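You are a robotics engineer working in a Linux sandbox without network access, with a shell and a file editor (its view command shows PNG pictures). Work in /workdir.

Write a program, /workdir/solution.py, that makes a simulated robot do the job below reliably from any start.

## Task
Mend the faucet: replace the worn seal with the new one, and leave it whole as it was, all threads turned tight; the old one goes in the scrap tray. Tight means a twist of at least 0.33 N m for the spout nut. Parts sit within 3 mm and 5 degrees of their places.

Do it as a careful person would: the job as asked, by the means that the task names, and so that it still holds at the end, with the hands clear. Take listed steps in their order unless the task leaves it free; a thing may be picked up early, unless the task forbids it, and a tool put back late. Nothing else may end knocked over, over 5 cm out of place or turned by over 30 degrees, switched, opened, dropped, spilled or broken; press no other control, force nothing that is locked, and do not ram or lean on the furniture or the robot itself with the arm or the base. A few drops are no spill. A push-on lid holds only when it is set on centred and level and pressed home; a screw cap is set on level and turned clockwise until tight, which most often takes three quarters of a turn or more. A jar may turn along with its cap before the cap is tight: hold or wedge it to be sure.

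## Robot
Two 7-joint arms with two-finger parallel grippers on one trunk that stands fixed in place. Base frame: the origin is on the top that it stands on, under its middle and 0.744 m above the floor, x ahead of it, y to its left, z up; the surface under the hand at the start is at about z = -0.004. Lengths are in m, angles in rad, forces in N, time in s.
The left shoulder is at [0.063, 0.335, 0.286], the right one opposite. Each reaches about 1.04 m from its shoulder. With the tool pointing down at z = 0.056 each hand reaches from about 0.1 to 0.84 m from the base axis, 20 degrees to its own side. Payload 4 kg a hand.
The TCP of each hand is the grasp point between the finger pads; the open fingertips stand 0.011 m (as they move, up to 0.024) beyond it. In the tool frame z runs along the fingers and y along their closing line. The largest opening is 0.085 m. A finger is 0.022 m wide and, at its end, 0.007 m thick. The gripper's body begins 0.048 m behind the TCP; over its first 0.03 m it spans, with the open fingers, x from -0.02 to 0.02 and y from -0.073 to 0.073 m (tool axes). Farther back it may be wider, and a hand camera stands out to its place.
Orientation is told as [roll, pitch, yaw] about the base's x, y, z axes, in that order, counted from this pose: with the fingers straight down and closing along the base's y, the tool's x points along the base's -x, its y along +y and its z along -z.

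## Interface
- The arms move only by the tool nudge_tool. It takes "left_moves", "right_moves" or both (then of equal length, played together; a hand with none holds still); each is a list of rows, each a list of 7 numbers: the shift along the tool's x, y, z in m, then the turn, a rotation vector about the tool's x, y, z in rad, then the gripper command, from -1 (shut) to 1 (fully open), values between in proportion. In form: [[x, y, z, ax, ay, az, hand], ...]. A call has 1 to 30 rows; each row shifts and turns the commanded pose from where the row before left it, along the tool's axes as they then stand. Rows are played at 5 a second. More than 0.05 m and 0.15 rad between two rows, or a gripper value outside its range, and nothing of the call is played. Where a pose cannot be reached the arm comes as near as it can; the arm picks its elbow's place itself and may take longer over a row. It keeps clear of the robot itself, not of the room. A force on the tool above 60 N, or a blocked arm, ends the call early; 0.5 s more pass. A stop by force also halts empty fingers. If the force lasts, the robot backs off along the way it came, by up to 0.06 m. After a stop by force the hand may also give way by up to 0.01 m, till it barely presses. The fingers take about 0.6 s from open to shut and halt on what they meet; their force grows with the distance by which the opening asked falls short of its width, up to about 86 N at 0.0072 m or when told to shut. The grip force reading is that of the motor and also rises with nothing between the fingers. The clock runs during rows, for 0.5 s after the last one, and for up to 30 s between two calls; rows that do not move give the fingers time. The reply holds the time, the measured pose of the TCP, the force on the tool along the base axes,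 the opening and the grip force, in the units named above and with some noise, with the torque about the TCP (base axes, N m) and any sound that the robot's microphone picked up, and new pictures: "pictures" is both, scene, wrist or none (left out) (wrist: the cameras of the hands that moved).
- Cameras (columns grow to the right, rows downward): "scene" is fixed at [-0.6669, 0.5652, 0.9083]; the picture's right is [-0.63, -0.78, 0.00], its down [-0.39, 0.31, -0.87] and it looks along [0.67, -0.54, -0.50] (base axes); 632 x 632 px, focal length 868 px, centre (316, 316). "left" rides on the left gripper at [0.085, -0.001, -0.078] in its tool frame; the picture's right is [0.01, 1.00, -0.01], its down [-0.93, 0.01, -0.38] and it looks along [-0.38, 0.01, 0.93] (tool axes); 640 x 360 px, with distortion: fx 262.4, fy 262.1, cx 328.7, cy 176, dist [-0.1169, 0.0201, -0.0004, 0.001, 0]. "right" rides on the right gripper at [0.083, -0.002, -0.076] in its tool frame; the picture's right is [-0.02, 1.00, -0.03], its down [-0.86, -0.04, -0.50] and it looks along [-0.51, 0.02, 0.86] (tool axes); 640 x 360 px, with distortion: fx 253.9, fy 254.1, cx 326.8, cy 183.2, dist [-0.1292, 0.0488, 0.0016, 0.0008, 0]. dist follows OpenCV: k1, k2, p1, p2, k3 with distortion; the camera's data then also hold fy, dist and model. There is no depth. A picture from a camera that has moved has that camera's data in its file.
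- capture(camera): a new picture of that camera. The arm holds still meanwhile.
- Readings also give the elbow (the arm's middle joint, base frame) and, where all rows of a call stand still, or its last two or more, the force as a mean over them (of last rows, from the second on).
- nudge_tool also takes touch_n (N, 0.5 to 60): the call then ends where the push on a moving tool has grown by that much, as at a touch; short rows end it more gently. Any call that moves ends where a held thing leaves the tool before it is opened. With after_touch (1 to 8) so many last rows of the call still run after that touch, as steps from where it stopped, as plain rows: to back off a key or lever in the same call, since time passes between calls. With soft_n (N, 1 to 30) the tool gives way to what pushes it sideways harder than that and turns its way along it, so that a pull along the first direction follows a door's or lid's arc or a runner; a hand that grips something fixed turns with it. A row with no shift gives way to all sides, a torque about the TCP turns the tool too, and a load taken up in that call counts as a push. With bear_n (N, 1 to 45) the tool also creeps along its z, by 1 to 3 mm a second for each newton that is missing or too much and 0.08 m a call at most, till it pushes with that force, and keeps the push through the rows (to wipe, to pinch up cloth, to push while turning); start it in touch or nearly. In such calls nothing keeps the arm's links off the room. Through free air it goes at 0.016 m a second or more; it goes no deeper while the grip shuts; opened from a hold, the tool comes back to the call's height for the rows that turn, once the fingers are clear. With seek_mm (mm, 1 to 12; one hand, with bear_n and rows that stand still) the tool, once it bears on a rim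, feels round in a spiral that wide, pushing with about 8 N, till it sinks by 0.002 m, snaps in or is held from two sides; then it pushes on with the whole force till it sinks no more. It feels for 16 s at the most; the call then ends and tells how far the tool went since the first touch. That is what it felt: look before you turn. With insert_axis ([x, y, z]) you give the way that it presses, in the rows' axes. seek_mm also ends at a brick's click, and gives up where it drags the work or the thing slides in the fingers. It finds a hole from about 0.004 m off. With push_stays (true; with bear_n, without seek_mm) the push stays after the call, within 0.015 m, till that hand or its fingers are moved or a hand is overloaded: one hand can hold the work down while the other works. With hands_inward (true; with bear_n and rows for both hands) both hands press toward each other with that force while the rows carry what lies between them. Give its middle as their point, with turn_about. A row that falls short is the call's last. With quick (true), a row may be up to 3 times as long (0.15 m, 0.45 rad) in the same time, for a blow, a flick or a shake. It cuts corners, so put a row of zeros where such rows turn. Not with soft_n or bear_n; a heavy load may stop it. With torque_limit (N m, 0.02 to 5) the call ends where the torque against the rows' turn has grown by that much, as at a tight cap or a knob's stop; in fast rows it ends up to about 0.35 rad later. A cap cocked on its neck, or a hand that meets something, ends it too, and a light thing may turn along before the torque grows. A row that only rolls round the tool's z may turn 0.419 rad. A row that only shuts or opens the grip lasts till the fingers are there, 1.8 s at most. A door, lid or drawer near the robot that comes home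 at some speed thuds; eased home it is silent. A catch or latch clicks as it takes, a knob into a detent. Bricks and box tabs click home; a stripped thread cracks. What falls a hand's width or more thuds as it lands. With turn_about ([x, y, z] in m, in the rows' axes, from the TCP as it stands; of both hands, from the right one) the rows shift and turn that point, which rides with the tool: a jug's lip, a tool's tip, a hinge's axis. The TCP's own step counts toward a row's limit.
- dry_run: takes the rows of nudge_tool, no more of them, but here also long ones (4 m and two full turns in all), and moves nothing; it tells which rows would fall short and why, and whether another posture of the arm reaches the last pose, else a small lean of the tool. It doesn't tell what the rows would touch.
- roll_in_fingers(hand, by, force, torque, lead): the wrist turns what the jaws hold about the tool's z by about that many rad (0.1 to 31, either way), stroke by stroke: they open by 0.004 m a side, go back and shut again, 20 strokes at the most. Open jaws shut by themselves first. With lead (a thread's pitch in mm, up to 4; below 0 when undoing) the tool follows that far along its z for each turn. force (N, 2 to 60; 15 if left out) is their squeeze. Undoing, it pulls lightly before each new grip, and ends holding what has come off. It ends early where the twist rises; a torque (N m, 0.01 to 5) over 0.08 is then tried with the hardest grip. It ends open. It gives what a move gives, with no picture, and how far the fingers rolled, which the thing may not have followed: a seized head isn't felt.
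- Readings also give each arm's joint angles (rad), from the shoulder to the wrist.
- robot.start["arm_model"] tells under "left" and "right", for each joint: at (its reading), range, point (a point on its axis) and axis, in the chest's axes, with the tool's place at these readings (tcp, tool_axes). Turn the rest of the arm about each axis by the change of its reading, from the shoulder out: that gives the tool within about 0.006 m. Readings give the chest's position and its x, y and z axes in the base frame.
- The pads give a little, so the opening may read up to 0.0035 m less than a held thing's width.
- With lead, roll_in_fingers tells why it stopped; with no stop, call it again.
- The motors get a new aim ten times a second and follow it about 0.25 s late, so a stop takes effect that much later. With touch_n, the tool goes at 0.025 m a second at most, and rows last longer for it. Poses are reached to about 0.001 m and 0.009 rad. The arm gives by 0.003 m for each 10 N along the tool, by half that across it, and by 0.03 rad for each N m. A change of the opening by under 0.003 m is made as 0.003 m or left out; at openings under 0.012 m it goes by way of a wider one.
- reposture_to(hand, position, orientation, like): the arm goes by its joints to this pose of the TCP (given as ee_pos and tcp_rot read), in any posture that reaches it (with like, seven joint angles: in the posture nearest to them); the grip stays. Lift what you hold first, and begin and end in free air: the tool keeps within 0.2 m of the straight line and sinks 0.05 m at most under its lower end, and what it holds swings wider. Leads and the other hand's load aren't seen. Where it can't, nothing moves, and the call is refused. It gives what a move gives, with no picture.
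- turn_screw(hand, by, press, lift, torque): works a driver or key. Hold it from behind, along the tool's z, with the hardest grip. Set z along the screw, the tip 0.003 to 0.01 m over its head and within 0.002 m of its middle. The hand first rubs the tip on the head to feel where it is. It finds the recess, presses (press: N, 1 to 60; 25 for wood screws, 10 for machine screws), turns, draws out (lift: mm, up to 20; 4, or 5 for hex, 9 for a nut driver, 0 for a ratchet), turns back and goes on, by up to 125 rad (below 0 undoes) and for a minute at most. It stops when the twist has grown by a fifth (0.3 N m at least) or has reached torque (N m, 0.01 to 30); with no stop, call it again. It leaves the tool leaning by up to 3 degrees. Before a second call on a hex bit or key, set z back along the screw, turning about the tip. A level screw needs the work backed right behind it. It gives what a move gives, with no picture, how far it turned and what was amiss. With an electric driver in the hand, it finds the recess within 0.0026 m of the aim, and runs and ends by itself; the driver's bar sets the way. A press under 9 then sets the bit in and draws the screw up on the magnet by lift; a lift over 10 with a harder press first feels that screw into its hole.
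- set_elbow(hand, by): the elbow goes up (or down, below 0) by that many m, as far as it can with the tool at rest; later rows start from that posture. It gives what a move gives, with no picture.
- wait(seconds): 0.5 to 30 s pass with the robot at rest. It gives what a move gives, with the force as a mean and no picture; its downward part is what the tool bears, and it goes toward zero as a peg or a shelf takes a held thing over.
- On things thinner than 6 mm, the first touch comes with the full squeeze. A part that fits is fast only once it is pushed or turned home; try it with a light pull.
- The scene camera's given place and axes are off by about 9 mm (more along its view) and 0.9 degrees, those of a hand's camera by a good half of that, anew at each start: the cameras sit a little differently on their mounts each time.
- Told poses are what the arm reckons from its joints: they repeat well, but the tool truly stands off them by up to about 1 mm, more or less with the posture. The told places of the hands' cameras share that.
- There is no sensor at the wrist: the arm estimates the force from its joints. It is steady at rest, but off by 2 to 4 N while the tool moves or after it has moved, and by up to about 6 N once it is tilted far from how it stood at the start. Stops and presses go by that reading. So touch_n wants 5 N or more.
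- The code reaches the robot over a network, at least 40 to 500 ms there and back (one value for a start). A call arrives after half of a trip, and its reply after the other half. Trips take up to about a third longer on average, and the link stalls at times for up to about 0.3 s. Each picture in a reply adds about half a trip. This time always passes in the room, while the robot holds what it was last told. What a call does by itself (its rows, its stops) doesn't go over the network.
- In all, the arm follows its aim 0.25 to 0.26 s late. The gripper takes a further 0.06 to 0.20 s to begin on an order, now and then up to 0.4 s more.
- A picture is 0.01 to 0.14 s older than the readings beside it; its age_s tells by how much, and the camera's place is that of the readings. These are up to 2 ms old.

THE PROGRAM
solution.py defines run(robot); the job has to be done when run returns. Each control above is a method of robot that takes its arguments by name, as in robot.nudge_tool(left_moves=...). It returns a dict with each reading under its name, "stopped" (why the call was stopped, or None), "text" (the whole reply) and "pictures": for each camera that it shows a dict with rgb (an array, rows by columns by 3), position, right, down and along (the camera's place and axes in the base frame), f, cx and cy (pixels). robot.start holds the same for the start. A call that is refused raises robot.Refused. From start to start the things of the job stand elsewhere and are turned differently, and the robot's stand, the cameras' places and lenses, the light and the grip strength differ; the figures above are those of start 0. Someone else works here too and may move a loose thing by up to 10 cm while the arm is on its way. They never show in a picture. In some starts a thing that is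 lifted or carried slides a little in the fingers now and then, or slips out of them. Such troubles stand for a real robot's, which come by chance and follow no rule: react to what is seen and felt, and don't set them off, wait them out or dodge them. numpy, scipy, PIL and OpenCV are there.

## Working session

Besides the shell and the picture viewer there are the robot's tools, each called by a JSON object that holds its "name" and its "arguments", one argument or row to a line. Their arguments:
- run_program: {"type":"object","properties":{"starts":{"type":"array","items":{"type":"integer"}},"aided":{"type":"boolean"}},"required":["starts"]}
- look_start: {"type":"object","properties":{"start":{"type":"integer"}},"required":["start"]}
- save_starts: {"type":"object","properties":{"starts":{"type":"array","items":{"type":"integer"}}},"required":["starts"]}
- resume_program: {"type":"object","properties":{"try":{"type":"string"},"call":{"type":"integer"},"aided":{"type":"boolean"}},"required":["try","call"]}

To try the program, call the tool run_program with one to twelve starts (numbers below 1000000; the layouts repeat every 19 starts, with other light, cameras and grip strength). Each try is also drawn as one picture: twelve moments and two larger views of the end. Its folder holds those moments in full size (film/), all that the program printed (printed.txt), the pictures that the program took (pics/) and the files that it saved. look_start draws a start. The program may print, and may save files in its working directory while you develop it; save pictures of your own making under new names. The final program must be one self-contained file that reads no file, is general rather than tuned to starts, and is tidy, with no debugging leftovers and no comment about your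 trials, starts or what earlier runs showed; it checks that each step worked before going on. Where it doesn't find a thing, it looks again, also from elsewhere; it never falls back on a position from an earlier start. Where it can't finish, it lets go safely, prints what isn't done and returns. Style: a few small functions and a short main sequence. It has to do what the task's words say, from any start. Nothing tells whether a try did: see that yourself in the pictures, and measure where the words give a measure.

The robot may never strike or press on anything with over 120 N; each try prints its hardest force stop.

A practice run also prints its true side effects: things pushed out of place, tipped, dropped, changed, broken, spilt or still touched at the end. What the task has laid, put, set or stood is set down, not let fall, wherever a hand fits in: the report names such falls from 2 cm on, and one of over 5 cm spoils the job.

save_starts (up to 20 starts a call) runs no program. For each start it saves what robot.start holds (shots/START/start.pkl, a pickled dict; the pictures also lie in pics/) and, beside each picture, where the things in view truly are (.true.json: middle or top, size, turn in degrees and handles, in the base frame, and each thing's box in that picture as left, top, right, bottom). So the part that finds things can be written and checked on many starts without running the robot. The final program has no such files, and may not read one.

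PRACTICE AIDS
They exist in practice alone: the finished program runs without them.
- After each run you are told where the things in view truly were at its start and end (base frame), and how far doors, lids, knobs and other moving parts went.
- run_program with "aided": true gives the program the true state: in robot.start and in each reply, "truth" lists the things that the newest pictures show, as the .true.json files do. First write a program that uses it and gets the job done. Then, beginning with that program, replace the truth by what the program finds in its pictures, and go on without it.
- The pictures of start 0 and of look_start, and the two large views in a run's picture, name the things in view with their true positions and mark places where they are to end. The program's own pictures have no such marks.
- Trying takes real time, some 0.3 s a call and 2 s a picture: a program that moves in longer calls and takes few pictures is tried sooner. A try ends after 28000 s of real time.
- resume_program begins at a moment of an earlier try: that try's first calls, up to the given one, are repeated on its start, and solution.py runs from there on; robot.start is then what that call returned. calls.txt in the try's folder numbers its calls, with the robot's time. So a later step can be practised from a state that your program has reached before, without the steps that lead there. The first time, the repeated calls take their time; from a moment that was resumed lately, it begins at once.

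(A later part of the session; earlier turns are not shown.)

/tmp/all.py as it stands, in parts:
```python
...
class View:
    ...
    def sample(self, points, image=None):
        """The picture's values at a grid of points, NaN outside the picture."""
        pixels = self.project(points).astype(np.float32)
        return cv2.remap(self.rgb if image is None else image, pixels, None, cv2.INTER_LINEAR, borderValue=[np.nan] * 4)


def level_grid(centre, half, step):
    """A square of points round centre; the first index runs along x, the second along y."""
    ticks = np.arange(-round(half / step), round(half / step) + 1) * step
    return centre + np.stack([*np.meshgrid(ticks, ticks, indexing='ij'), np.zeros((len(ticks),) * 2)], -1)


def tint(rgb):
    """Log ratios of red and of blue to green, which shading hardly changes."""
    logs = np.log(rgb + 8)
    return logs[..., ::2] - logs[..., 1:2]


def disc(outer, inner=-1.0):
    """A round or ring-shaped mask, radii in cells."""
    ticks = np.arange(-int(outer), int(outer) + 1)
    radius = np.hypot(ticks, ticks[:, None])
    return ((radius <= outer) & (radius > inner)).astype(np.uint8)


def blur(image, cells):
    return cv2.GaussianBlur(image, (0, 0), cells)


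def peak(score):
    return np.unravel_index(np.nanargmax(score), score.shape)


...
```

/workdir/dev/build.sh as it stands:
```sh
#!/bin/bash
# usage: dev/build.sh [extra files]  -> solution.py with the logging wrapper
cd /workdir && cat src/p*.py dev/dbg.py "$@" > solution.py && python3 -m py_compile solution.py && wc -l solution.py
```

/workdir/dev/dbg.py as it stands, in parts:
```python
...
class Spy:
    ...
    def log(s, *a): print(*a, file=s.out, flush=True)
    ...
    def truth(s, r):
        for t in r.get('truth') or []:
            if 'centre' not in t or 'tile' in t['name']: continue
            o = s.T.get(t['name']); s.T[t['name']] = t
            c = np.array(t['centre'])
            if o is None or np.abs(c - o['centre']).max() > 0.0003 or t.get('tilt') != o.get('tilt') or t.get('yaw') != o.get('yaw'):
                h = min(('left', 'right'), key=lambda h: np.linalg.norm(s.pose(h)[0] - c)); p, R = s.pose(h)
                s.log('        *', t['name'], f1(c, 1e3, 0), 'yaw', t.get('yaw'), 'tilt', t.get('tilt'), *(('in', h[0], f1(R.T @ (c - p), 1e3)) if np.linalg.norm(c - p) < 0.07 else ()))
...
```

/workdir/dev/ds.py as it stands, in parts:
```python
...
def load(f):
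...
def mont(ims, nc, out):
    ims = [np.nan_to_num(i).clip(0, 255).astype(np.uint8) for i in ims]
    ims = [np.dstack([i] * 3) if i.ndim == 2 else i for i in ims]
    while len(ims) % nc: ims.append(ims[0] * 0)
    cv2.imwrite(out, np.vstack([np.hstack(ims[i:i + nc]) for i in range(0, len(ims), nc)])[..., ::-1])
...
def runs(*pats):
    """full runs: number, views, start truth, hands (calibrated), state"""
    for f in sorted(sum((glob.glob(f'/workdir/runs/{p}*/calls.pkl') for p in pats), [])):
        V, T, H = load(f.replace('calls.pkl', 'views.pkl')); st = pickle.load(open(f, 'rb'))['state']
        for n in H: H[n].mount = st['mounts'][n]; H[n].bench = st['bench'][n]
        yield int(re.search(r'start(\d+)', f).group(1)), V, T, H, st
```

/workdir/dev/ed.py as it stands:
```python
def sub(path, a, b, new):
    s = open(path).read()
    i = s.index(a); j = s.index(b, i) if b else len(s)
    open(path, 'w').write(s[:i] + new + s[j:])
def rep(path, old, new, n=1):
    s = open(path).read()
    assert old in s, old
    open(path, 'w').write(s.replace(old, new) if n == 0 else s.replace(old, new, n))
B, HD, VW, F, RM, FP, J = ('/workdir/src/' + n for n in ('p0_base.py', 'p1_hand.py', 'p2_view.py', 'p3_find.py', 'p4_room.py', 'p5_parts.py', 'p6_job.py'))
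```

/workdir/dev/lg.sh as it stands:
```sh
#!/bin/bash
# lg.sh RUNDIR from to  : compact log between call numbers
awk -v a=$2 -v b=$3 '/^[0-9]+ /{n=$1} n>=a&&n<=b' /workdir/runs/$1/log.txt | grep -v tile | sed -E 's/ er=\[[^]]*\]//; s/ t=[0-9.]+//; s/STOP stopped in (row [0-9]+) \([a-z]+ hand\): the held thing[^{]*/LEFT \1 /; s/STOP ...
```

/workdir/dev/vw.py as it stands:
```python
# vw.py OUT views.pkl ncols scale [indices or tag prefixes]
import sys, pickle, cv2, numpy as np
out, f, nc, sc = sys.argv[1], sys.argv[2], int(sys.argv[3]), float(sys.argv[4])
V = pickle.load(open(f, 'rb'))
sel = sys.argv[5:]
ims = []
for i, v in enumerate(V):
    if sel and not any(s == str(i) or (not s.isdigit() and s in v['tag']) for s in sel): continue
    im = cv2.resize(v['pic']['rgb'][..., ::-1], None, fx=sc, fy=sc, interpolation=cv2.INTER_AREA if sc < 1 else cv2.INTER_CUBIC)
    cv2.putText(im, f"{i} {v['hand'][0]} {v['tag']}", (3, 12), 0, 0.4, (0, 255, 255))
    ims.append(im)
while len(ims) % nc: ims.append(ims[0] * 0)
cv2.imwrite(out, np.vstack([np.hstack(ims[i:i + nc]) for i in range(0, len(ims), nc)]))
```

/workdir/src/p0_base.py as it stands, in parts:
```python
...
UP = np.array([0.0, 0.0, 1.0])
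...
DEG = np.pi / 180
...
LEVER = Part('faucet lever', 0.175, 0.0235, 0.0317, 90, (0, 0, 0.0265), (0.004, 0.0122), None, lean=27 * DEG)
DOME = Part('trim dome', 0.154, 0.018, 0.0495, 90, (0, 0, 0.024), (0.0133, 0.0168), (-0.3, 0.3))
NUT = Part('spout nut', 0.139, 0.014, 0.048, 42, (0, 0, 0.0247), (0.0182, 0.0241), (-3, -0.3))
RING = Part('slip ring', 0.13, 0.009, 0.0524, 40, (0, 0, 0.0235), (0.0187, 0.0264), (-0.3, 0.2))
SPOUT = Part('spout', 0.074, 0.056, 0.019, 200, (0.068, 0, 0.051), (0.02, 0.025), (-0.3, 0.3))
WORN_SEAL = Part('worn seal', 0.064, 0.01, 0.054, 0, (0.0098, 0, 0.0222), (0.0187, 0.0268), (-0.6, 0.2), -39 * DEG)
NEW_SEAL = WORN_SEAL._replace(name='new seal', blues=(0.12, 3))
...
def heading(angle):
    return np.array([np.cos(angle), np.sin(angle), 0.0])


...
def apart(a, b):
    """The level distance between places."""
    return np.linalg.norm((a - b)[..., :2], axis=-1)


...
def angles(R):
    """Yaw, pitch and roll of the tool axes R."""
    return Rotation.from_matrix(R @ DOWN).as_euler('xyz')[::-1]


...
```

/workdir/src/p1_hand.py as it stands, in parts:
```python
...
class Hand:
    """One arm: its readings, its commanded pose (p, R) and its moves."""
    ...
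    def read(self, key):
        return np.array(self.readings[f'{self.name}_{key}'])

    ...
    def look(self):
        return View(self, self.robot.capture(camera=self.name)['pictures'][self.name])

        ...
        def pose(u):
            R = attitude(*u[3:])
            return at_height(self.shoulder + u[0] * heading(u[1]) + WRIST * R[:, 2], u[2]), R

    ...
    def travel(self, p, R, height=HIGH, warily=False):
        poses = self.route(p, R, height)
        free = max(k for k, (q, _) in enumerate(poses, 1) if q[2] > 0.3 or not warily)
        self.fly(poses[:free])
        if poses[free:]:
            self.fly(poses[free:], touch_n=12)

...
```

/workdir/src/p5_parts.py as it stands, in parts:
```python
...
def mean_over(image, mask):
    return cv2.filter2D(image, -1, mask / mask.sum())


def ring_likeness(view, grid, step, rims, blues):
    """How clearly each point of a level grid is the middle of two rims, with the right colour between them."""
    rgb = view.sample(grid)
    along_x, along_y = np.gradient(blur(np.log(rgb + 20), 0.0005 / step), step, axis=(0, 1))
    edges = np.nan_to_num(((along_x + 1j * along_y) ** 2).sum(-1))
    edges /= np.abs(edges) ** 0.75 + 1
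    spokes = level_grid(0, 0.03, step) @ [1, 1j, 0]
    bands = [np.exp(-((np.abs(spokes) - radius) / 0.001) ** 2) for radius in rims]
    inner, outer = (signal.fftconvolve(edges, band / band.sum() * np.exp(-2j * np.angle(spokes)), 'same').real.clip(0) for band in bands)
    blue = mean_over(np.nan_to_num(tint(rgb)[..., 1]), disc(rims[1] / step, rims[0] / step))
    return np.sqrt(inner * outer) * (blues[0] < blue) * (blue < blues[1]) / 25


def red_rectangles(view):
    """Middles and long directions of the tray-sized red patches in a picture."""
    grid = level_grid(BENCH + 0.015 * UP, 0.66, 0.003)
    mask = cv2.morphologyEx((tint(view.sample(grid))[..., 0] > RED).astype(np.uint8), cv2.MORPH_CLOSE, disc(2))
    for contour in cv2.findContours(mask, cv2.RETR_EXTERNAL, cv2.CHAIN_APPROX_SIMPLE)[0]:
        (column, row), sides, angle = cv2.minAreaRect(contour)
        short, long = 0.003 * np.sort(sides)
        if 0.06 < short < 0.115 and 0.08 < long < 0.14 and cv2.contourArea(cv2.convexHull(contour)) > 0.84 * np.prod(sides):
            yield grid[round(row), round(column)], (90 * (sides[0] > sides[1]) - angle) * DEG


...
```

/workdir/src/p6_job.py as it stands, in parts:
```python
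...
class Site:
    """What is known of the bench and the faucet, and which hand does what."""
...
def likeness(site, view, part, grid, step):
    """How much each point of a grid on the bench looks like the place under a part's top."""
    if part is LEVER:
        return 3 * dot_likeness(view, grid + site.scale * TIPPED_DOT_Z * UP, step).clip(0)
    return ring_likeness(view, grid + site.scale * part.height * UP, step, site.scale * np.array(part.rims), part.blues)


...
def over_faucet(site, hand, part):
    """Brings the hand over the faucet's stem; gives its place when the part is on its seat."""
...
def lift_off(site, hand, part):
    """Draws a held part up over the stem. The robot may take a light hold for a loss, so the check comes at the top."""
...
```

```bash
cd /workdir
cat > dev/res.py <<'E'
def resumed(robot, run=None):
    """A site rebuilt from an earlier try's saved state."""
    site = Site.__new__(Site); SPY.site = site
    readings = dict(robot.start)
    site.hands = [Hand(robot, name, readings) for name in ('right', 'left')]
    st = STATE
    site.hand, site.helper = sorted(site.hands, key=lambda h: h.name != st['work'])
    site.foot, site.scale = np.array(st['foot']), st['scale']
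    site.yaws = {p: st['yaws'][p.name] for p in (LEVER, DOME, NUT, RING, SPOUT, WORN_SEAL, NEW_SEAL) if p.name in st['yaws']}
    site.facing = site.yaws[LEVER]; site.places = {}; site.tried = []; site.strokes = 8
    for h in site.hands:
        h.mount = np.array(st['mounts'][h.name]); h.bench = np.array(st['bench'][h.name]); h.opening = st['opening'][h.name]; h.strength = st['strength'][h.name]
    return site
E
cat > dev/state.py <<'E'
# state.py RUNDIR CALL -> dev/st.py
import pickle, sys, numpy as np
D = pickle.load(open(f'/workdir/runs/{sys.argv[1]}/calls.pkl', 'rb')); st = D['state']
def plain(x): return {k: plain(v) for k, v in x.items()} if isinstance(x, dict) else np.array(x).tolist()
st['opening'] = {}; st['strength'] = {}
for c in D['calls']:
    if c['n'] <= int(sys.argv[2]) and c['name'] == 'nudge_tool':
        st['opening'][c['hand']] = (c['kw'][c['hand'] + '_moves'][-1][6] + 1) * 0.0425
        st['strength'].setdefault(c['hand'], c['reply'][c['hand'] + '_finger_force'])
open('/workdir/dev/st.py', 'w').write(f'STATE = {plain(st)!r}\n' + open('/workdir/dev/res.py').read())
E
cat > dev/e16.py <<'E'
def experiment(robot):
    site = resumed(robot); h = site.helper
    h.look()
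    lift_off(site, h, SPOUT); h.look()
    for k in range(3):
        h.travel(*h.aside)
        if k == 0: h.look()
        p = over_faucet(site, h, SPOUT); h.look()
E
python3 dev/state.py 031_start116 161; dev/build.sh dev/st.py dev/e16.py; grep -h "pull_off/grip/jaws:spout" runs/031*/log.txt runs/027_start129/log.txt| cut -c1-40
```

```text
1235 solution.py
182 t=508.4 pull_off/grip/jaws:spout l p
161 t=389.9 pull_off/grip/jaws:spout l p
167 t=428.2 pull_off/grip/jaws:spout l p
189 t=475.8 pull_off/grip/jaws:spout l p
171 t=486.6 pull_off/grip/jaws:spout l p
181 t=467.8 pull_off/grip/jaws:spout r p
169 t=423.1 pull_off/grip/jaws:spout l p
167 t=419.7 pull_off/grip/jaws:spout l p
195 t=551.4 pull_off/grip/jaws:spout l p
```

{"name": "resume_program", "arguments": {
  "try": "031_start116",
  "call": 161,
  "aided": true
}}

```text
start 116: the program ran to its end; ended at 446 s after 22 calls; force stops 0; side effects: faucet spout is still touched; picture: runs/032_start116/film.png
truly, at the start (base frame, m): new seal middle [0.514, -0.367, 0.0], turned 151.0 degrees; spout middle [0.325, 0.054, 0.107], turned 70.0 degrees; slip ring middle [0.3, -0.014, 0.127], turned -95.0 degrees; spout nut middle [0.3, -0.014, 0.139], turned -95.0 degrees; trim dome middle [0.3, -0.014, 0.156], turned -95.0 degrees; faucet lever middle [0.333, -0.017, 0.187], turned -95.0 degrees; worn seal middle [0.3, -0.014, 0.064], turned -95.0 degrees; leaflet middle [0.52, -0.089, 0.13], turned -93.0 degrees
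truly, at the end (base frame, m): new seal middle [0.514, -0.367, 0.0], turned 151.0 degrees; spout middle [0.322, 0.047, 0.257], turned 71.0 degrees; slip ring middle [0.151, 0.05, 0.0], turned -162.0 degrees; spout nut middle [0.329, 0.29, 0.002], turned 175.0 degrees; trim dome middle [0.419, 0.23, 0.004], turned 105.0 degrees; faucet lever middle [0.106, 0.143, 0.006], turned -100.0 degrees; worn seal middle [0.3, -0.014, 0.064], turned -95.0 degrees; leaflet middle [0.52, -0.089, 0.13], turned -93.0 degrees; yellow triangle tile middle [0.22, 0.338, 0.002], turned 108.0 degrees; scrap tray middle [0.129, -0.191, 0.009], turned -86.0 degrees
t=445.9 lever 0/0d dome 0 nut 0 ring 0 spout 152/1d seal 418
```

```bash
cd /workdir && python3 dev/vw.py v/a.png runs/032_start116/views.pkl 2 1 0 1 2 3 4 5; grep "spout \[\| pic " runs/032_start116/log.txt | cut -c1-90 | sed 's/  */ /g' | tr '\n' ';'
```

```text
 * spout [324 55 105] yaw 70.0 tilt 2 in l [-4.5 0.2 13.5];1 look pic 0; * spout [324 55 129] yaw 70.0 tilt 2 in l [-4.4 -0.3 13.9]; * spout [325 56 235] yaw 71.0 tilt 2 in l [-4.8 -0.3 13.3]; * spout [325 56 235] yaw 70.0 tilt 2 in l [-5.0 -0.3 12.9];6 look pic 1; * spout [360 424 432] yaw -89.0 tilt 3 in l [-2.8 0.5 17.7]; * spout [360 481 432] yaw -89.0 tilt 13 in l [-2.5 0.1 17.1];9 look pic 2; * spout [360 481 431] yaw -89.0 tilt 13 in l [-2.6 0.1 18.1]; * spout [323 50 320] yaw 71.0 tilt 6 in l [0.7 -0.3 19.0]; * spout [323 50 258] yaw 71.0 tilt 6 in l [0.9 -0.2 19.0];12 look pic 3; * spout [360 427 431] yaw -90.0 tilt 6 in l [0.7 0.2 19.0]; * spout [360 484 431] yaw -89.0 tilt 16 in l [1.0 0.4 19.0]; * spout [321 47 319] yaw 71.0 tilt 7 in l [3.5 0.3 20.1]; * spout [321 47 257] yaw 71.0 tilt 7 in l [3.8 -0.2 20.6];17 look pic 4; * spout [360 430 430] yaw -90.0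 tilt 7 in l [3.8 0.5 19.9]; * spout [360 487 430] yaw -90.0 tilt 17 in l [3.4 0.4 20.7]; * spout [322 46 319] yaw 71.0 tilt 7 in l [4.0 -0.1 19.8]; * spout [322 47 257] yaw 71.0 tilt 7 in l [3.5 -0.4 19.8];22 look pic 5;
```

View /workdir/v/a.png

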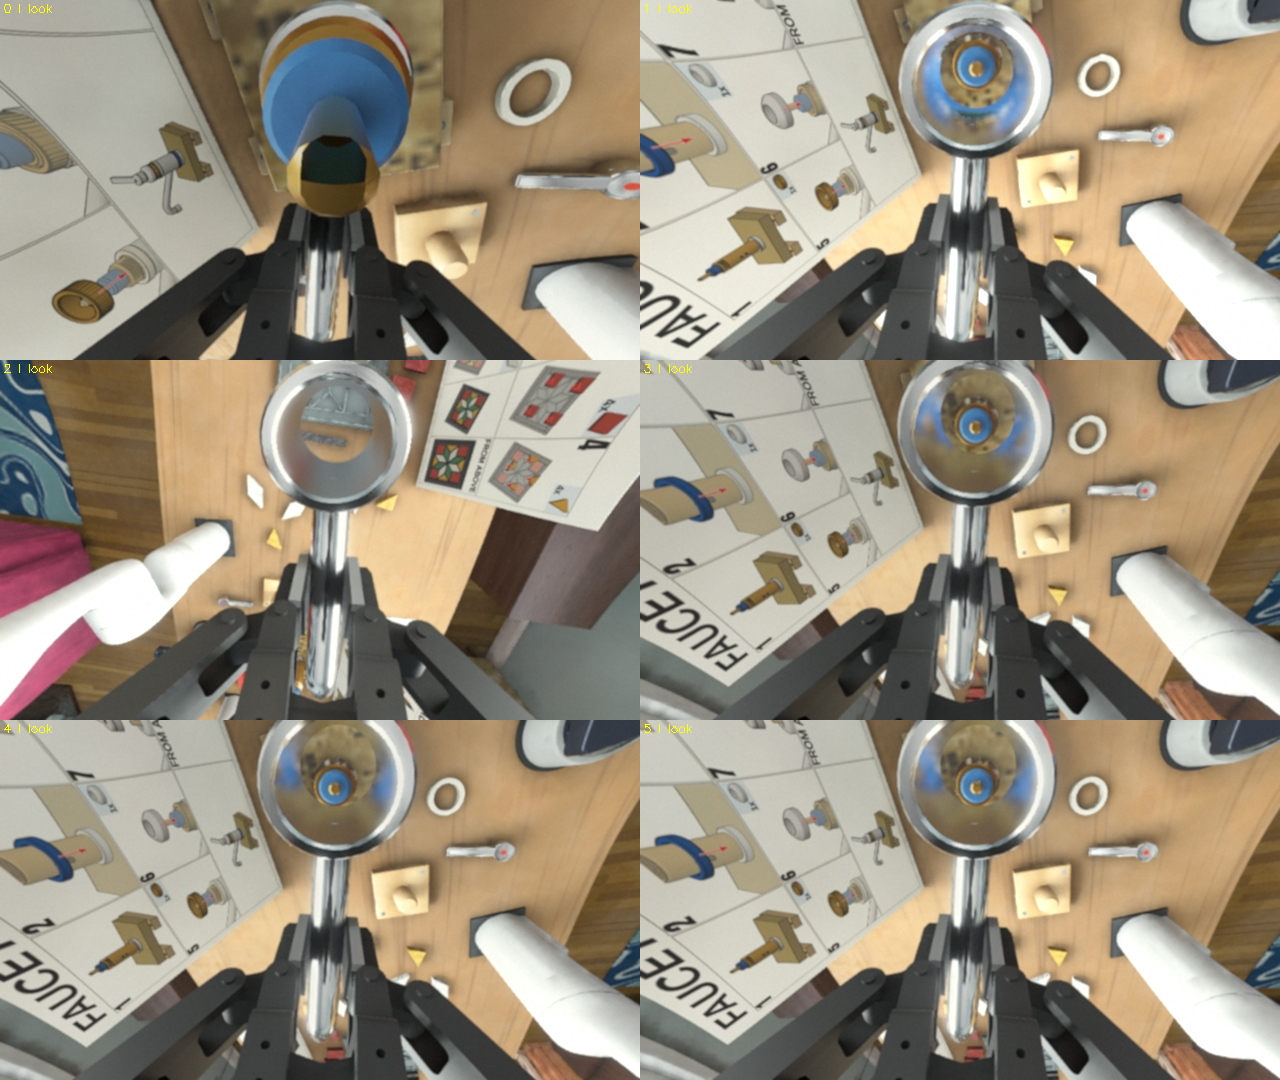

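```bash
cd /workdir && cat > dev/t12.py <<'E'
exec(open('/workdir/dev/ds.py').read())
ims=[]
for n,V,T,H,st in runs(*sys.argv[1:]):
    s=st['scale']
    for v in V[1:]:
        p,R=v.pose
        if abs(angles(R)[1])>0.1: continue
        t=v.truth['spout']; c=np.array(t['centre']); out=heading(t['yaw']*DEG); th=t['tilt']*DEG
        ax=np.cos(th)*UP+np.sin(th)*out; o=np.cos(th)*out-np.sin(th)*UP
        tb=c-s*0.0735*o-s*(0.1135-0.074)*ax; tt=tb+s*0.056*ax
        print(n,'true bottom',(R.T@(tb-p)*1e3).round(1),'top',(R.T@(tt-p)*1e3).round(1))
        # polar unwraps
        row=[]
        for cen in tt,tb:
            a=np.linspace(0,2*np.pi,240); r=np.arange(0.010,0.030,0.0001)*s
            e2=np.cross(ax,o)
            P=cen+r[:,None,None]*(np.cos(a)[:,None]*o+np.sin(a)[:,None]*e2)
            row.append(v.sample(P))
        row.append(v.sample(level_grid(tb,0.025,0.00025))[:200,:200])
        ims.append(np.hstack(row))
mont(ims,2,'v/a.png')
E
python3 dev/t12.py 032
```

```text
116 true bottom [68.8  0.3 49. ] top [66.7  0.  -6. ]
116 true bottom [76.9 -1.  50.1] top [71.1 -0.8 -4.7]
116 true bottom [80.1 -0.8 50.8] top [73.7 -0.6 -3.9]
116 true bottom [80.  -0.5 49.6] top [73.3 -0.7 -5.1]
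```

View /workdir/v/a.png

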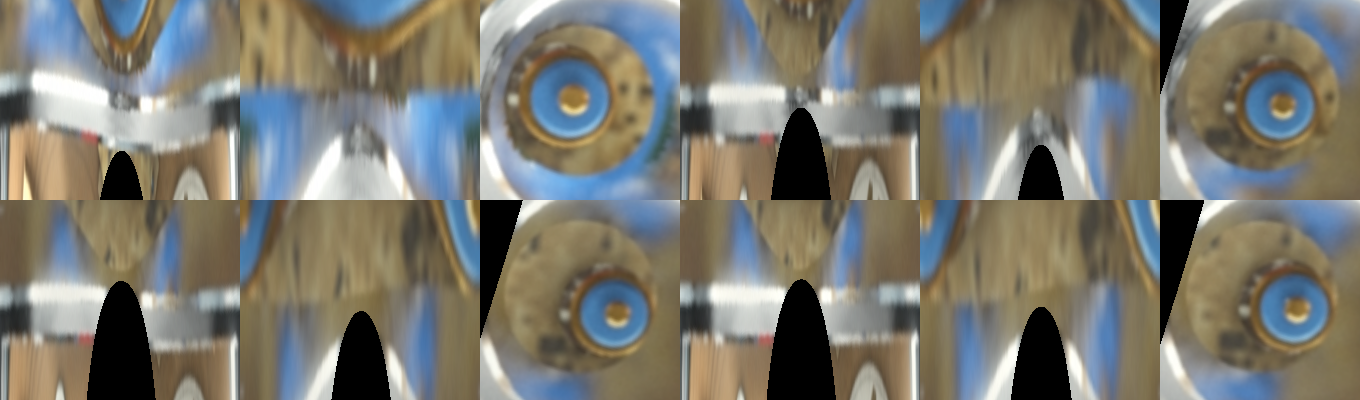

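```bash
cd /workdir && cat > dev/t12.py <<'E'
exec(open('/workdir/dev/ds.py').read())
def ring_middle(view, near, reach, rims, rises=(0,)):
    grids = np.array([level_grid(near + rise * UP, 0.04, 0.0003) for rise in rises])
    score = np.array([ring_likeness(view, grid, 0.0003, rims, (-9, 9)) for grid in grids]) * (apart(grids, near) < reach)
    return grids[peak(score)], score.max(), score[peak(score)[0]]
ims=[]
for n,V,T,H,st in runs(*sys.argv[1:]):
    s=st['scale']
    for v in V:
        p,R=v.pose
        if abs(angles(R)[1])>0.15 or p[2]<0.2 or 'spout' not in v.truth or np.linalg.norm(v.truth['spout']['centre']-p)>0.04: continue
        t=v.truth['spout']; c=np.array(t['centre']); out=heading(t['yaw']*DEG); th=t['tilt']*DEG
        ax=np.cos(th)*UP+np.sin(th)*out; o=np.cos(th)*out-np.sin(th)*UP
        tb=c-s*0.0735*o-s*(0.1135-0.074)*ax; tt=tb+s*0.056*ax
        f=lambda x:(R.T@(x-p)*1e3).round(1)
        print(n,'true top',f(tt),'bottom',f(tb),'tilt',t['tilt'])
        for rims in (0.0187,0.025),:
            top,a,A=ring_middle(v,p+R@SPOUT.hold+s*0.056*UP,0.014,s*np.array(rims),np.arange(-0.008,0.0081,0.001))
            bot,b,B=ring_middle(v,top-s*0.056*UP,0.01,s*np.array([0.0188]*2))
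            print('        top',f(top),'bottom',f(bot),'%.2f %.2f'%(a,b),'tilt %.1f'%((f(bot)-f(top))[0]/56/s/DEG))
            ims+= [cv2.resize(A[80:-80,80:-80]*250,(200,200)),cv2.resize(B[80:-80,80:-80]*400,(200,200))]
mont(ims,8,'v/a.png')
E
python3 dev/t12.py 032
```

```text
116 true top [66.7  0.  -6. ] bottom [68.8  0.3 49. ] tilt 2
        top [67.  -0.9 -2.1] bottom [118.2  23.5  52.7] 0.53 0.00 tilt 53.2
116 true top [71.1 -0.8 -4.7] bottom [76.9 -1.  50.1] tilt 6
        top [71.6 -1.4 -1.1] bottom [122.5  22.6  54.1] 0.46 0.00 tilt 52.9
116 true top [73.7 -0.6 -3.9] bottom [80.1 -0.8 50.8] tilt 7
        top [74.5 -1.4 -1.1] bottom [125.   22.8  54.4] 0.43 0.00 tilt 52.5
116 true top [73.3 -0.7 -5.1] bottom [80.  -0.5 49.6] tilt 7
        top [74.3 -1.1 -2.1] bottom [125.1  23.6  52.9] 0.43 0.00 tilt 52.8/workdir/src/p5_parts.py:6: RuntimeWarning: invalid value encountered in divide
  return cv2.filter2D(image, -1, mask / mask.sum())
```

View /workdir/v/a.png

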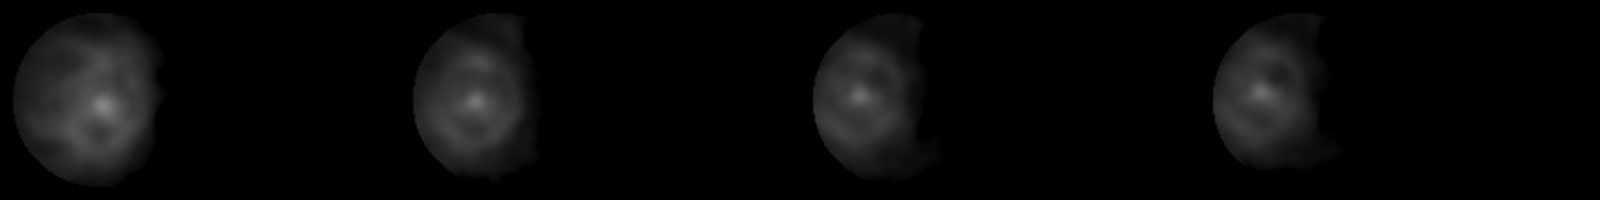

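```bash
cd /workdir && python3 - <<'E'
exec(open('dev/ed.py').read())
sub(FP,"def ring_likeness","def red_rectangles",'''def rim_likeness(rgb, step, rims):
    """How clearly each point of a picture on a level grid is the middle of round edges with these radii."""
    along_x, along_y = np.gradient(blur(np.log(rgb + 20), 0.0005 / step), step, axis=(0, 1))
    edges = np.nan_to_num(((along_x + 1j * along_y) ** 2).sum(-1))
    edges /= np.abs(edges) ** 0.75 + 1
    spokes = level_grid(0, 0.03, step) @ [1, 1j, 0]
    bands = [np.exp(-((np.abs(spokes) - radius) / 0.001) ** 2) for radius in rims]
    fits = [signal.fftconvolve(edges, band / band.sum() * np.exp(-2j * np.angle(spokes)), 'same').real.clip(0) for band in bands]
    return np.prod(fits, axis=0) ** (1 / len(rims)) / 25


def ring_likeness(rgb, step, rims, blues):
    """The likeness of two rims that have the right colour between them."""
    blue = mean_over(np.nan_to_num(tint(rgb)[..., 1]), disc(rims[1] / step, rims[0] / step))
    return rim_likeness(rgb, step, rims) * (blues[0] < blue) * (blue < blues[1])


''')
rep(J,"ring_likeness(view, grid + site.scale * part.height * UP, step,","ring_likeness(view.sample(grid + site.scale * part.height * UP), step,")
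rep('dev/t12.py',"ring_likeness(view, grid, 0.0003, rims, (-9, 9))","rim_likeness(view.sample(grid), 0.0003, rims)")
rep('dev/t12.py',"[0.0188]*2","[0.0188]")
rep('dev/t12.py',"top-s*0.056*UP","top-s*0.053*UP")
E
python3 dev/t12.py 032
```

```text
116 true top [66.7  0.  -6. ] bottom [68.8  0.3 49. ] tilt 2
        top [67.  -0.9 -2.1] bottom [69.2 -0.1 50. ] 0.53 0.54 tilt 2.3
116 true top [71.1 -0.8 -4.7] bottom [76.9 -1.  50.1] tilt 6
        top [71.6 -1.4 -1.1] bottom [77.   0.3 51. ] 0.46 0.34 tilt 5.6
116 true top [73.7 -0.6 -3.9] bottom [80.1 -0.8 50.8] tilt 7
        top [74.5 -1.4 -1.1] bottom [81.  -0.1 51.1] 0.43 0.26 tilt 6.8
116 true top [73.3 -0.7 -5.1] bottom [80.  -0.5 49.6] tilt 7
        top [74.3 -1.1 -2.1] bottom [80.8  0.3 50. ] 0.43 0.31 tilt 6.8
```

View /workdir/v/a.png

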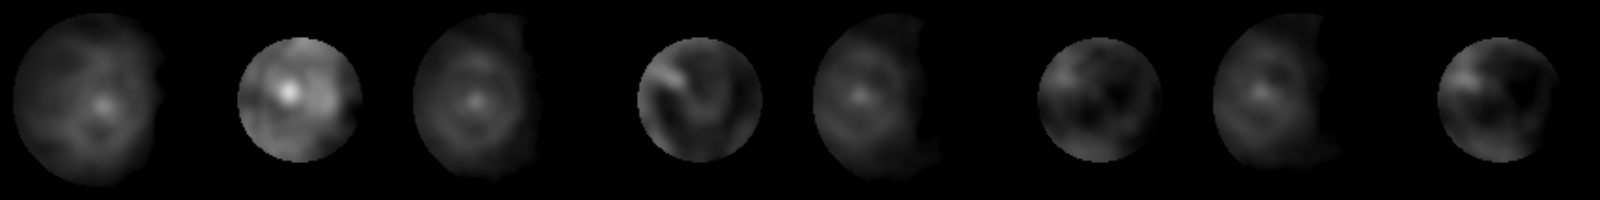

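```bash
cd /workdir && dev/lg.sh 031_start116 168 247 260 | grep " r p=.*q=" | sed -E 's/ e=\[[^]]*\] F=\[[^]]*\] Tz=\S+ g=\S+ ff=\S+//; s/ \*.*//' | cut -c1-150 | sed -n 3,14p; cat >> dev/t12.py <<'E'
        
for n,V,T,H,st in runs(*sys.argv[1:]):
    s=st['scale']
    for v in V[1:]:
        if abs(angles(v.pose[1])[1])>0.15: continue
        print(*['%.4f %s %.2f;'%(r,((c-st['foot'])[:2]*1e3).round(1),a) for r in (0.011,0.012,0.013) for c,a,A in [ring_middle(v,st['foot']+0.169*s*UP,0.004,[s*r])]])
E
python3 dev/t12.py 032 | tail -4
```

```text
184 scrap/descend/travel:worn r p=[143.6 -181.2 150.1] a=[-145 -22 0] q=[0.3 0.3 -0.8 2.3 0.1 1 -0.5]
185 scrap/descend/travel:worn r p=[131.1 -189.7 118.4] a=[-145 -25 -0] q=[0.3 0.4 -0.7 2.3 0.1 0.9 -0.5]
193 pick_up/hover/descend/travel:seal r p=[364.7 -476.2 369.8] a=[48 0 0] q=[-0.5 0.1 -0 1.6 0 1.5 -1.9]
194 pick_up/hover/descend/travel:seal r p=[507 -370 77.9] a=[40 -39 0] q=[-1.1 0.8 -0.8 2.2 -0.9 0.1 -1.0]
196 pick_up/travel:seal r p=[508.1 -372.9 58.4] a=[40 -39 0] q=[-1.1 0.9 -0.8 2.2 -0.9 0 -1.0]
203 slip_on/over_faucet/travel:seal r p=[197.6 61.3 369.2] a=[-23 0 -0] q=[0.6 0.4 -1.1 1.4 -2.8 -1.6 -2.0]
204 slip_on/over_faucet/travel:seal r p=[294.9 -9.6 248.8] a=[-30 -39 -0] q=[0.9 0.5 -0.8 1.8 -2.2 -1.5 -2.5]
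214 make_way/travel:spout r p=[359 -480.4 450.1] a=[90 10 0] q=[-1.3 0.6 -2 1.4 -2.4 -2 1.2]
215 make_way/travel:spout r p=[359.1 -479.9 450.1] a=[90 10 0] q=[-1.3 0.6 -2 1.4 -2.4 -2 1.2]
230 pick_up/hover/descend/travel:ring r p=[150 50.2 78.8] a=[170 0 0] q=[0.6 0.9 -1.1 2 -2.2 -0.9 0.7]
232 pick_up/travel:ring r p=[151.9 49.3 58.7] a=[170 0 0] q=[0.7 0.9 -1 2 -2.1 -0.9 0.7]
239 put_on/lower_onto/over_faucet/travel:ring r p=[300.2 -13.7 249.4] a=[-120 0 -0] q=[0.1 0.9 -1.7 1.7 -2.3 -1.6 2.3]
0.0110 [-1.2 -0.9] 0.51; 0.0120 [ 0.3 -0.6] 0.65; 0.0130 [ 0.  -0.3] 0.74;
0.0110 [ 0.6 -2.7] 0.51; 0.0120 [ 0.  -0.6] 0.62; 0.0130 [0. 0.] 0.73;
0.0110 [ 0.3 -2.4] 0.50; 0.0120 [ 0.6 -0.3] 0.63; 0.0130 [0. 0.] 0.71;
0.0110 [-1.2 -1.5] 0.51; 0.0120 [-0.3 -0.6] 0.62; 0.0130 [-0.3  0. ] 0.73;
```

```bash
cd /workdir && wc -l src/p*.py && cat src/p0_base.py src/p1_hand.py
```

```text
  100 src/p0_base.py
  133 src/p1_hand.py
   46 src/p2_view.py
   96 src/p3_find.py
   73 src/p4_room.py
   54 src/p5_parts.py
  623 src/p6_job.py
 1125 total
"""Mend the faucet: strip it, swap the worn seal for the new one and build it up again."""
from collections import namedtuple
from contextlib import suppress
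from functools import partial

import cv2
import numpy as np
from scipy import ndimage, optimize, signal
from scipy.spatial.distance import cdist
from scipy.spatial.transform import Rotation

UP = np.array([0.0, 0.0, 1.0])
DOWN = np.diag([-1.0, 1.0, -1.0])
DEG = np.pi / 180
BENCH = np.array([0.35, -0.1, 0.0])
DOT_Z, TIPPED_DOT_Z = 0.1985, 0.0281
RED = 0.5
CELL = 0.01
HIGH = 0.37
OVER_STEM = 0.2
LEAD = 0.0015 / (2 * np.pi)
YAWS = np.arange(0, 360, 10) * DEG
UPPER_ARM, FOREARM, WRIST = 0.42, 0.314, 0.31
JOINTS_FROM = np.array([-2.6, -0.15, -3, 0.35, -2.8, 0.15, -2.85])
JOINTS_TO = np.array([2.6, 2.1, 3, 2.45, 2.8, 2.0, 2.85])
HAND_BALLS = np.array([[0, 0.055, -0.05, 0.022], [0, -0.055, -0.05, 0.022], [0, 0.035, -0.08, 0.035], [0, -0.035, -0.08, 0.035],
                       [0, 0.045, -0.01, 0.015], [0, -0.045, -0.01, 0.015], [-0.04, 0, -0.08, 0.025], [0.08, 0, -0.085, 0.03],
                       [0.056, 0.025, -0.165, 0.027], [0.056, -0.025, -0.165, 0.027], *([0, 0, -z, 0.05] for z in (0.14, 0.2, 0.26, 0.31))])

# seat: the height of the part's underside on the faucet; force: the grip that it needs, 0 for rubber;
# hold: the middle of its underside in the tool's axes; rims: the radii of the edges of its top; blues: the range of its blue tint;
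# pitch: the hand's pitch with the part level; lean: how the part tips when it lies on the bench.
Part = namedtuple('Part', 'name seat height width force hold rims blues pitch lean', defaults=(0.0, 0.0))
LEVER = Part('faucet lever', 0.175, 0.0235, 0.0317, 90, (0, 0, 0.0265), (0.004, 0.0122), None, lean=27 * DEG)
DOME = Part('trim dome', 0.154, 0.018, 0.0495, 90, (0, 0, 0.024), (0.0133, 0.0168), (-0.3, 0.3))
NUT = Part('spout nut', 0.139, 0.014, 0.048, 42, (0, 0, 0.0247), (0.0182, 0.0241), (-3, -0.3))
RING = Part('slip ring', 0.13, 0.009, 0.0524, 40, (0, 0, 0.0235), (0.0187, 0.0264), (-0.3, 0.2))
SPOUT = Part('spout', 0.074, 0.056, 0.019, 200, (0.068, 0, 0.051), (0.02, 0.025), (-0.3, 0.3))
WORN_SEAL = Part('worn seal', 0.064, 0.01, 0.054, 0, (0.0098, 0, 0.0222), (0.0187, 0.0268), (-0.6, 0.2), -39 * DEG)
NEW_SEAL = WORN_SEAL._replace(name='new seal', blues=(0.12, 3))
SLAB = (0.07, 0.08, 0.055)

# Straight stretches, counted out and up from the lever's red dot: their two ends and their radius.
TUBE = (0.045, -0.0895), (0.12, -0.0585), 0.0092
HANDLE = (0.028, 0.0015), (0.078, 0.014), 0.007
TIPPED_HANDLE = (0.0256, -0.0114), (0.0759, -0.0229), 0.007


class Trouble(Exception):
    """A step that could not be done."""


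class Astray(Trouble):
    """A part is not where it should be."""


# ---------------------------------------------------------------- geometry

def heading(angle):
    return np.array([np.cos(angle), np.sin(angle), 0.0])


def bearing(v):
    return np.arctan2(v[..., 1], v[..., 0])


def wrap(angle):
    return (angle + np.pi) % (2 * np.pi) - np.pi


def at_height(p, z):
    return np.array([p[0], p[1], z])


def apart(a, b):
    """The level distance between places."""
    return np.linalg.norm((a - b)[..., :2], axis=-1)


def attitude(yaw, pitch=0.0, roll=0.0):
    """Tool axes. The hand camera faces along yaw; a negative pitch lowers it."""
    return Rotation.from_euler('xyz', [roll, pitch, yaw]).as_matrix() @ DOWN


def angles(R):
    """Yaw, pitch and roll of the tool axes R."""
    return Rotation.from_matrix(R @ DOWN).as_euler('xyz')[::-1]


def turned(R, turn):
    return R @ Rotation.from_rotvec(turn).as_matrix()


def turn_between(R, S):
    return Rotation.from_matrix(R.T @ S).as_rotvec()


def fingertip(gap):
    """How far the fingertips stand beyond the TCP at this opening."""
    return 0.011 + 0.05715 * (np.sqrt(1 - (gap / 0.1143 - 0.094) ** 2) - 0.759)


# ---------------------------------------------------------------- arms

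class Hand:
    """One arm: its readings, its commanded pose (p, R) and its moves."""

    def __init__(self, robot, name, readings):
        self.robot, self.name, self.readings = robot, name, readings
        self.side = 1 if name == 'left' else -1
        self.shoulder = np.array([0.06, 0.33 * self.side, 0.286])
        self.aside = np.array([0.36, 0.48 * self.side, 0.45]), attitude(-self.side * 90 * DEG, 10 * DEG)
        self.opening = 0.085
        self.mount = np.zeros(6)
        self.strength = self.bench = self.load = None
        self.heard = ''
        self.p, self.R = self.measured()

    def read(self, key):
        return np.array(self.readings[f'{self.name}_{key}'])

    def measured(self):
        return self.read('ee_pos'), attitude(*self.read('tcp_rot')[::-1])

    def note(self, reply):
        self.readings.update(reply)
        self.heard = reply.get('heard') or self.heard

    def look(self):
        return View(self, self.robot.capture(camera=self.name)['pictures'][self.name])

    def joints(self, p, R):
        """The joint angles that give a pose with the elbow straight up."""
        mirror = np.diag([1, -self.side, 1])
        wrist = (p - WRIST * R[:, 2] - self.shoulder) @ mirror
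        bend = np.arccos(np.clip(((wrist ** 2).sum(-1) - UPPER_ARM ** 2 - FOREARM ** 2) / (2 * UPPER_ARM * FOREARM), -1, 1))
        lean = np.arctan2(apart(wrist, 0), wrist[..., 2]) - np.arctan2(np.sin(bend), UPPER_ARM / FOREARM + np.cos(bend))
        rest = mirror @ R.T @ mirror @ Rotation.from_euler('yz', np.transpose([lean + bend, bearing(wrist)])).as_matrix()
        return np.transpose([bearing(wrist), lean, 0 * lean, bend, -bearing(rest[..., 2, :]), np.arccos(rest[..., 2, 2]), bearing(rest[..., 2])])

    def ease(self, p, R):
        """How far a pose keeps the joints from their ends and the wrist from the other arm, in rad; below 0 it is out of reach."""
        q = self.joints(p, R)
        from_other_arm = apart(p - WRIST * R[:, 2], self.shoulder * [1, -1, 1])
        return np.minimum(np.minimum(q - JOINTS_FROM, JOINTS_TO - q).min(-1), 5 * (from_other_arm - 0.16))

    def route(self, p, R, height):
        """Poses up to a height, round the arm's base and down to a pose; the hand winds the way that its last joint can go."""
        def coordinates(p, R):
            wrist = p - WRIST * R[:, 2] - self.shoulder
            return np.array([np.hypot(*wrist[:2]), bearing(wrist), p[2], *angles(R)])

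        def pose(u):
            R = attitude(*u[3:])
            return at_height(self.shoulder + u[0] * heading(u[1]) + WRIST * R[:, 2], u[2]), R

        a, b = coordinates(self.p, self.R), coordinates(p, R)
        b[3] = a[3] + wrap(b[3] - a[3])
        twists = np.unwrap([self.read('joint angles')[6]] + [self.joints(*pose(u))[6] for u in np.linspace(a, b, 9)])
        b[3] += self.side * (twists[-1] - wrap(twists[-1]))
        corners = [a, *(np.array([min(u[0], 0.59), u[1], max(u[2], height), u[3], 0, 0]) for u in (a, b) if height), b]
        poses = []
        for a, b in zip(corners, corners[1:]):
            length = 8 * np.linalg.norm(np.diff([pose(u)[0] for u in np.linspace(a, b, 9)], axis=0), axis=1).max()
            count = 1 + int(max(length / 0.04, np.abs(b[3:] - a[3:]).sum() / 0.145))
            poses += [pose(u) for u in np.linspace(a, b, count + 1)[1:]] + [pose(b)]
        return poses

    def straight(self, p, step):
        count = 1 + int(np.linalg.norm(p - self.p) / step)
        return [(q, self.R) for q in np.linspace(self.p, p, count + 1)[1:]]

    def play(self, poses, **options):
        """Goes through closely spaced poses; gives the reason if the robot stopped early."""
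        for first in range(0, len(poses), 30):
            rows = []
            for p, R in poses[first:first + 30]:
                row = np.round([*(self.R.T @ (p - self.p)), *turn_between(self.R, R), self.opening / 0.0425 - 1], 4)
                self.p, self.R = self.p + self.R @ row[:3], turned(self.R, row[3:6])
                rows.append(row.tolist())
            self.note(self.robot.nudge_tool(**{self.name + '_moves': rows}, **options))
            stop = self.readings['stopped'] or next((key for key in self.readings if 'out of reach' in key), None)
            if stop:
                p, R = self.measured()
                self.p, self.R = (at_height(self.p, p[2]), self.R) if "row's line" in stop else (p, R)
                return stop
        return None

    def fly(self, poses, **options):
        """A move through free air, after which the measured pose corrects the commanded one."""
        if stop := self.play(poses, **options):
            raise (Astray if 'left the tool' in stop else Trouble)(stop)
        p, R = self.measured()
        self.p, self.R = self.p + 0.3 * (p - self.p), turned(self.R, 0.1 * turn_between(self.R, R))

    def travel(self, p, R, height=HIGH, warily=False):
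        poses = self.route(p, R, height)
        free = max(k for k, (q, _) in enumerate(poses, 1) if q[2] > 0.3 or not warily)
        self.fly(poses[:free])
        if poses[free:]:
            self.fly(poses[free:], touch_n=12)

    def line(self, p, step=0.015, **options):
        self.fly(self.straight(p, step), **options)

    def sink(self, z, force=7, step=0.003, slack=0.025):
        """Goes down towards a height until the push has grown by that force; gives how far over it the hand came to rest."""
        for _ in range(3):
            stop = self.play(self.straight(at_height(self.p, z), step), touch_n=force)
            short = self.measured()[0][2] - z
            if short < slack:
                break
        if not stop and short > 0.0015:
            self.play([(self.p + short * UP, self.R)])
        return short

    def helix(self, angle, p):
        """Poses that turn clockwise about the fingers on the way to a place."""
        shares = np.linspace(0, 1, 2 + int(abs(angle) / 0.4))[1:]
        return [(self.p + share * (p - self.p), turned(self.R, share * angle * UP)) for share in shares]

    def jaws(self, opening):
        self.opening = float(np.clip(opening, 0, 0.085))
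        if self.play([(self.p, self.R)] * 3):
            self.play([(self.p, self.R)] * 3)
        return self.read('finger_gap')

    def unwind(self):
        """Takes the arm aside by its joints, into the posture that all routes start from."""
        p, R = self.aside
        self.note(self.robot.reposture_to(hand=self.name, position=p.tolist(), orientation=angles(R)[::-1].tolist(), like=self.joints(p, R).tolist()))
        self.p, self.R = self.measured()
```

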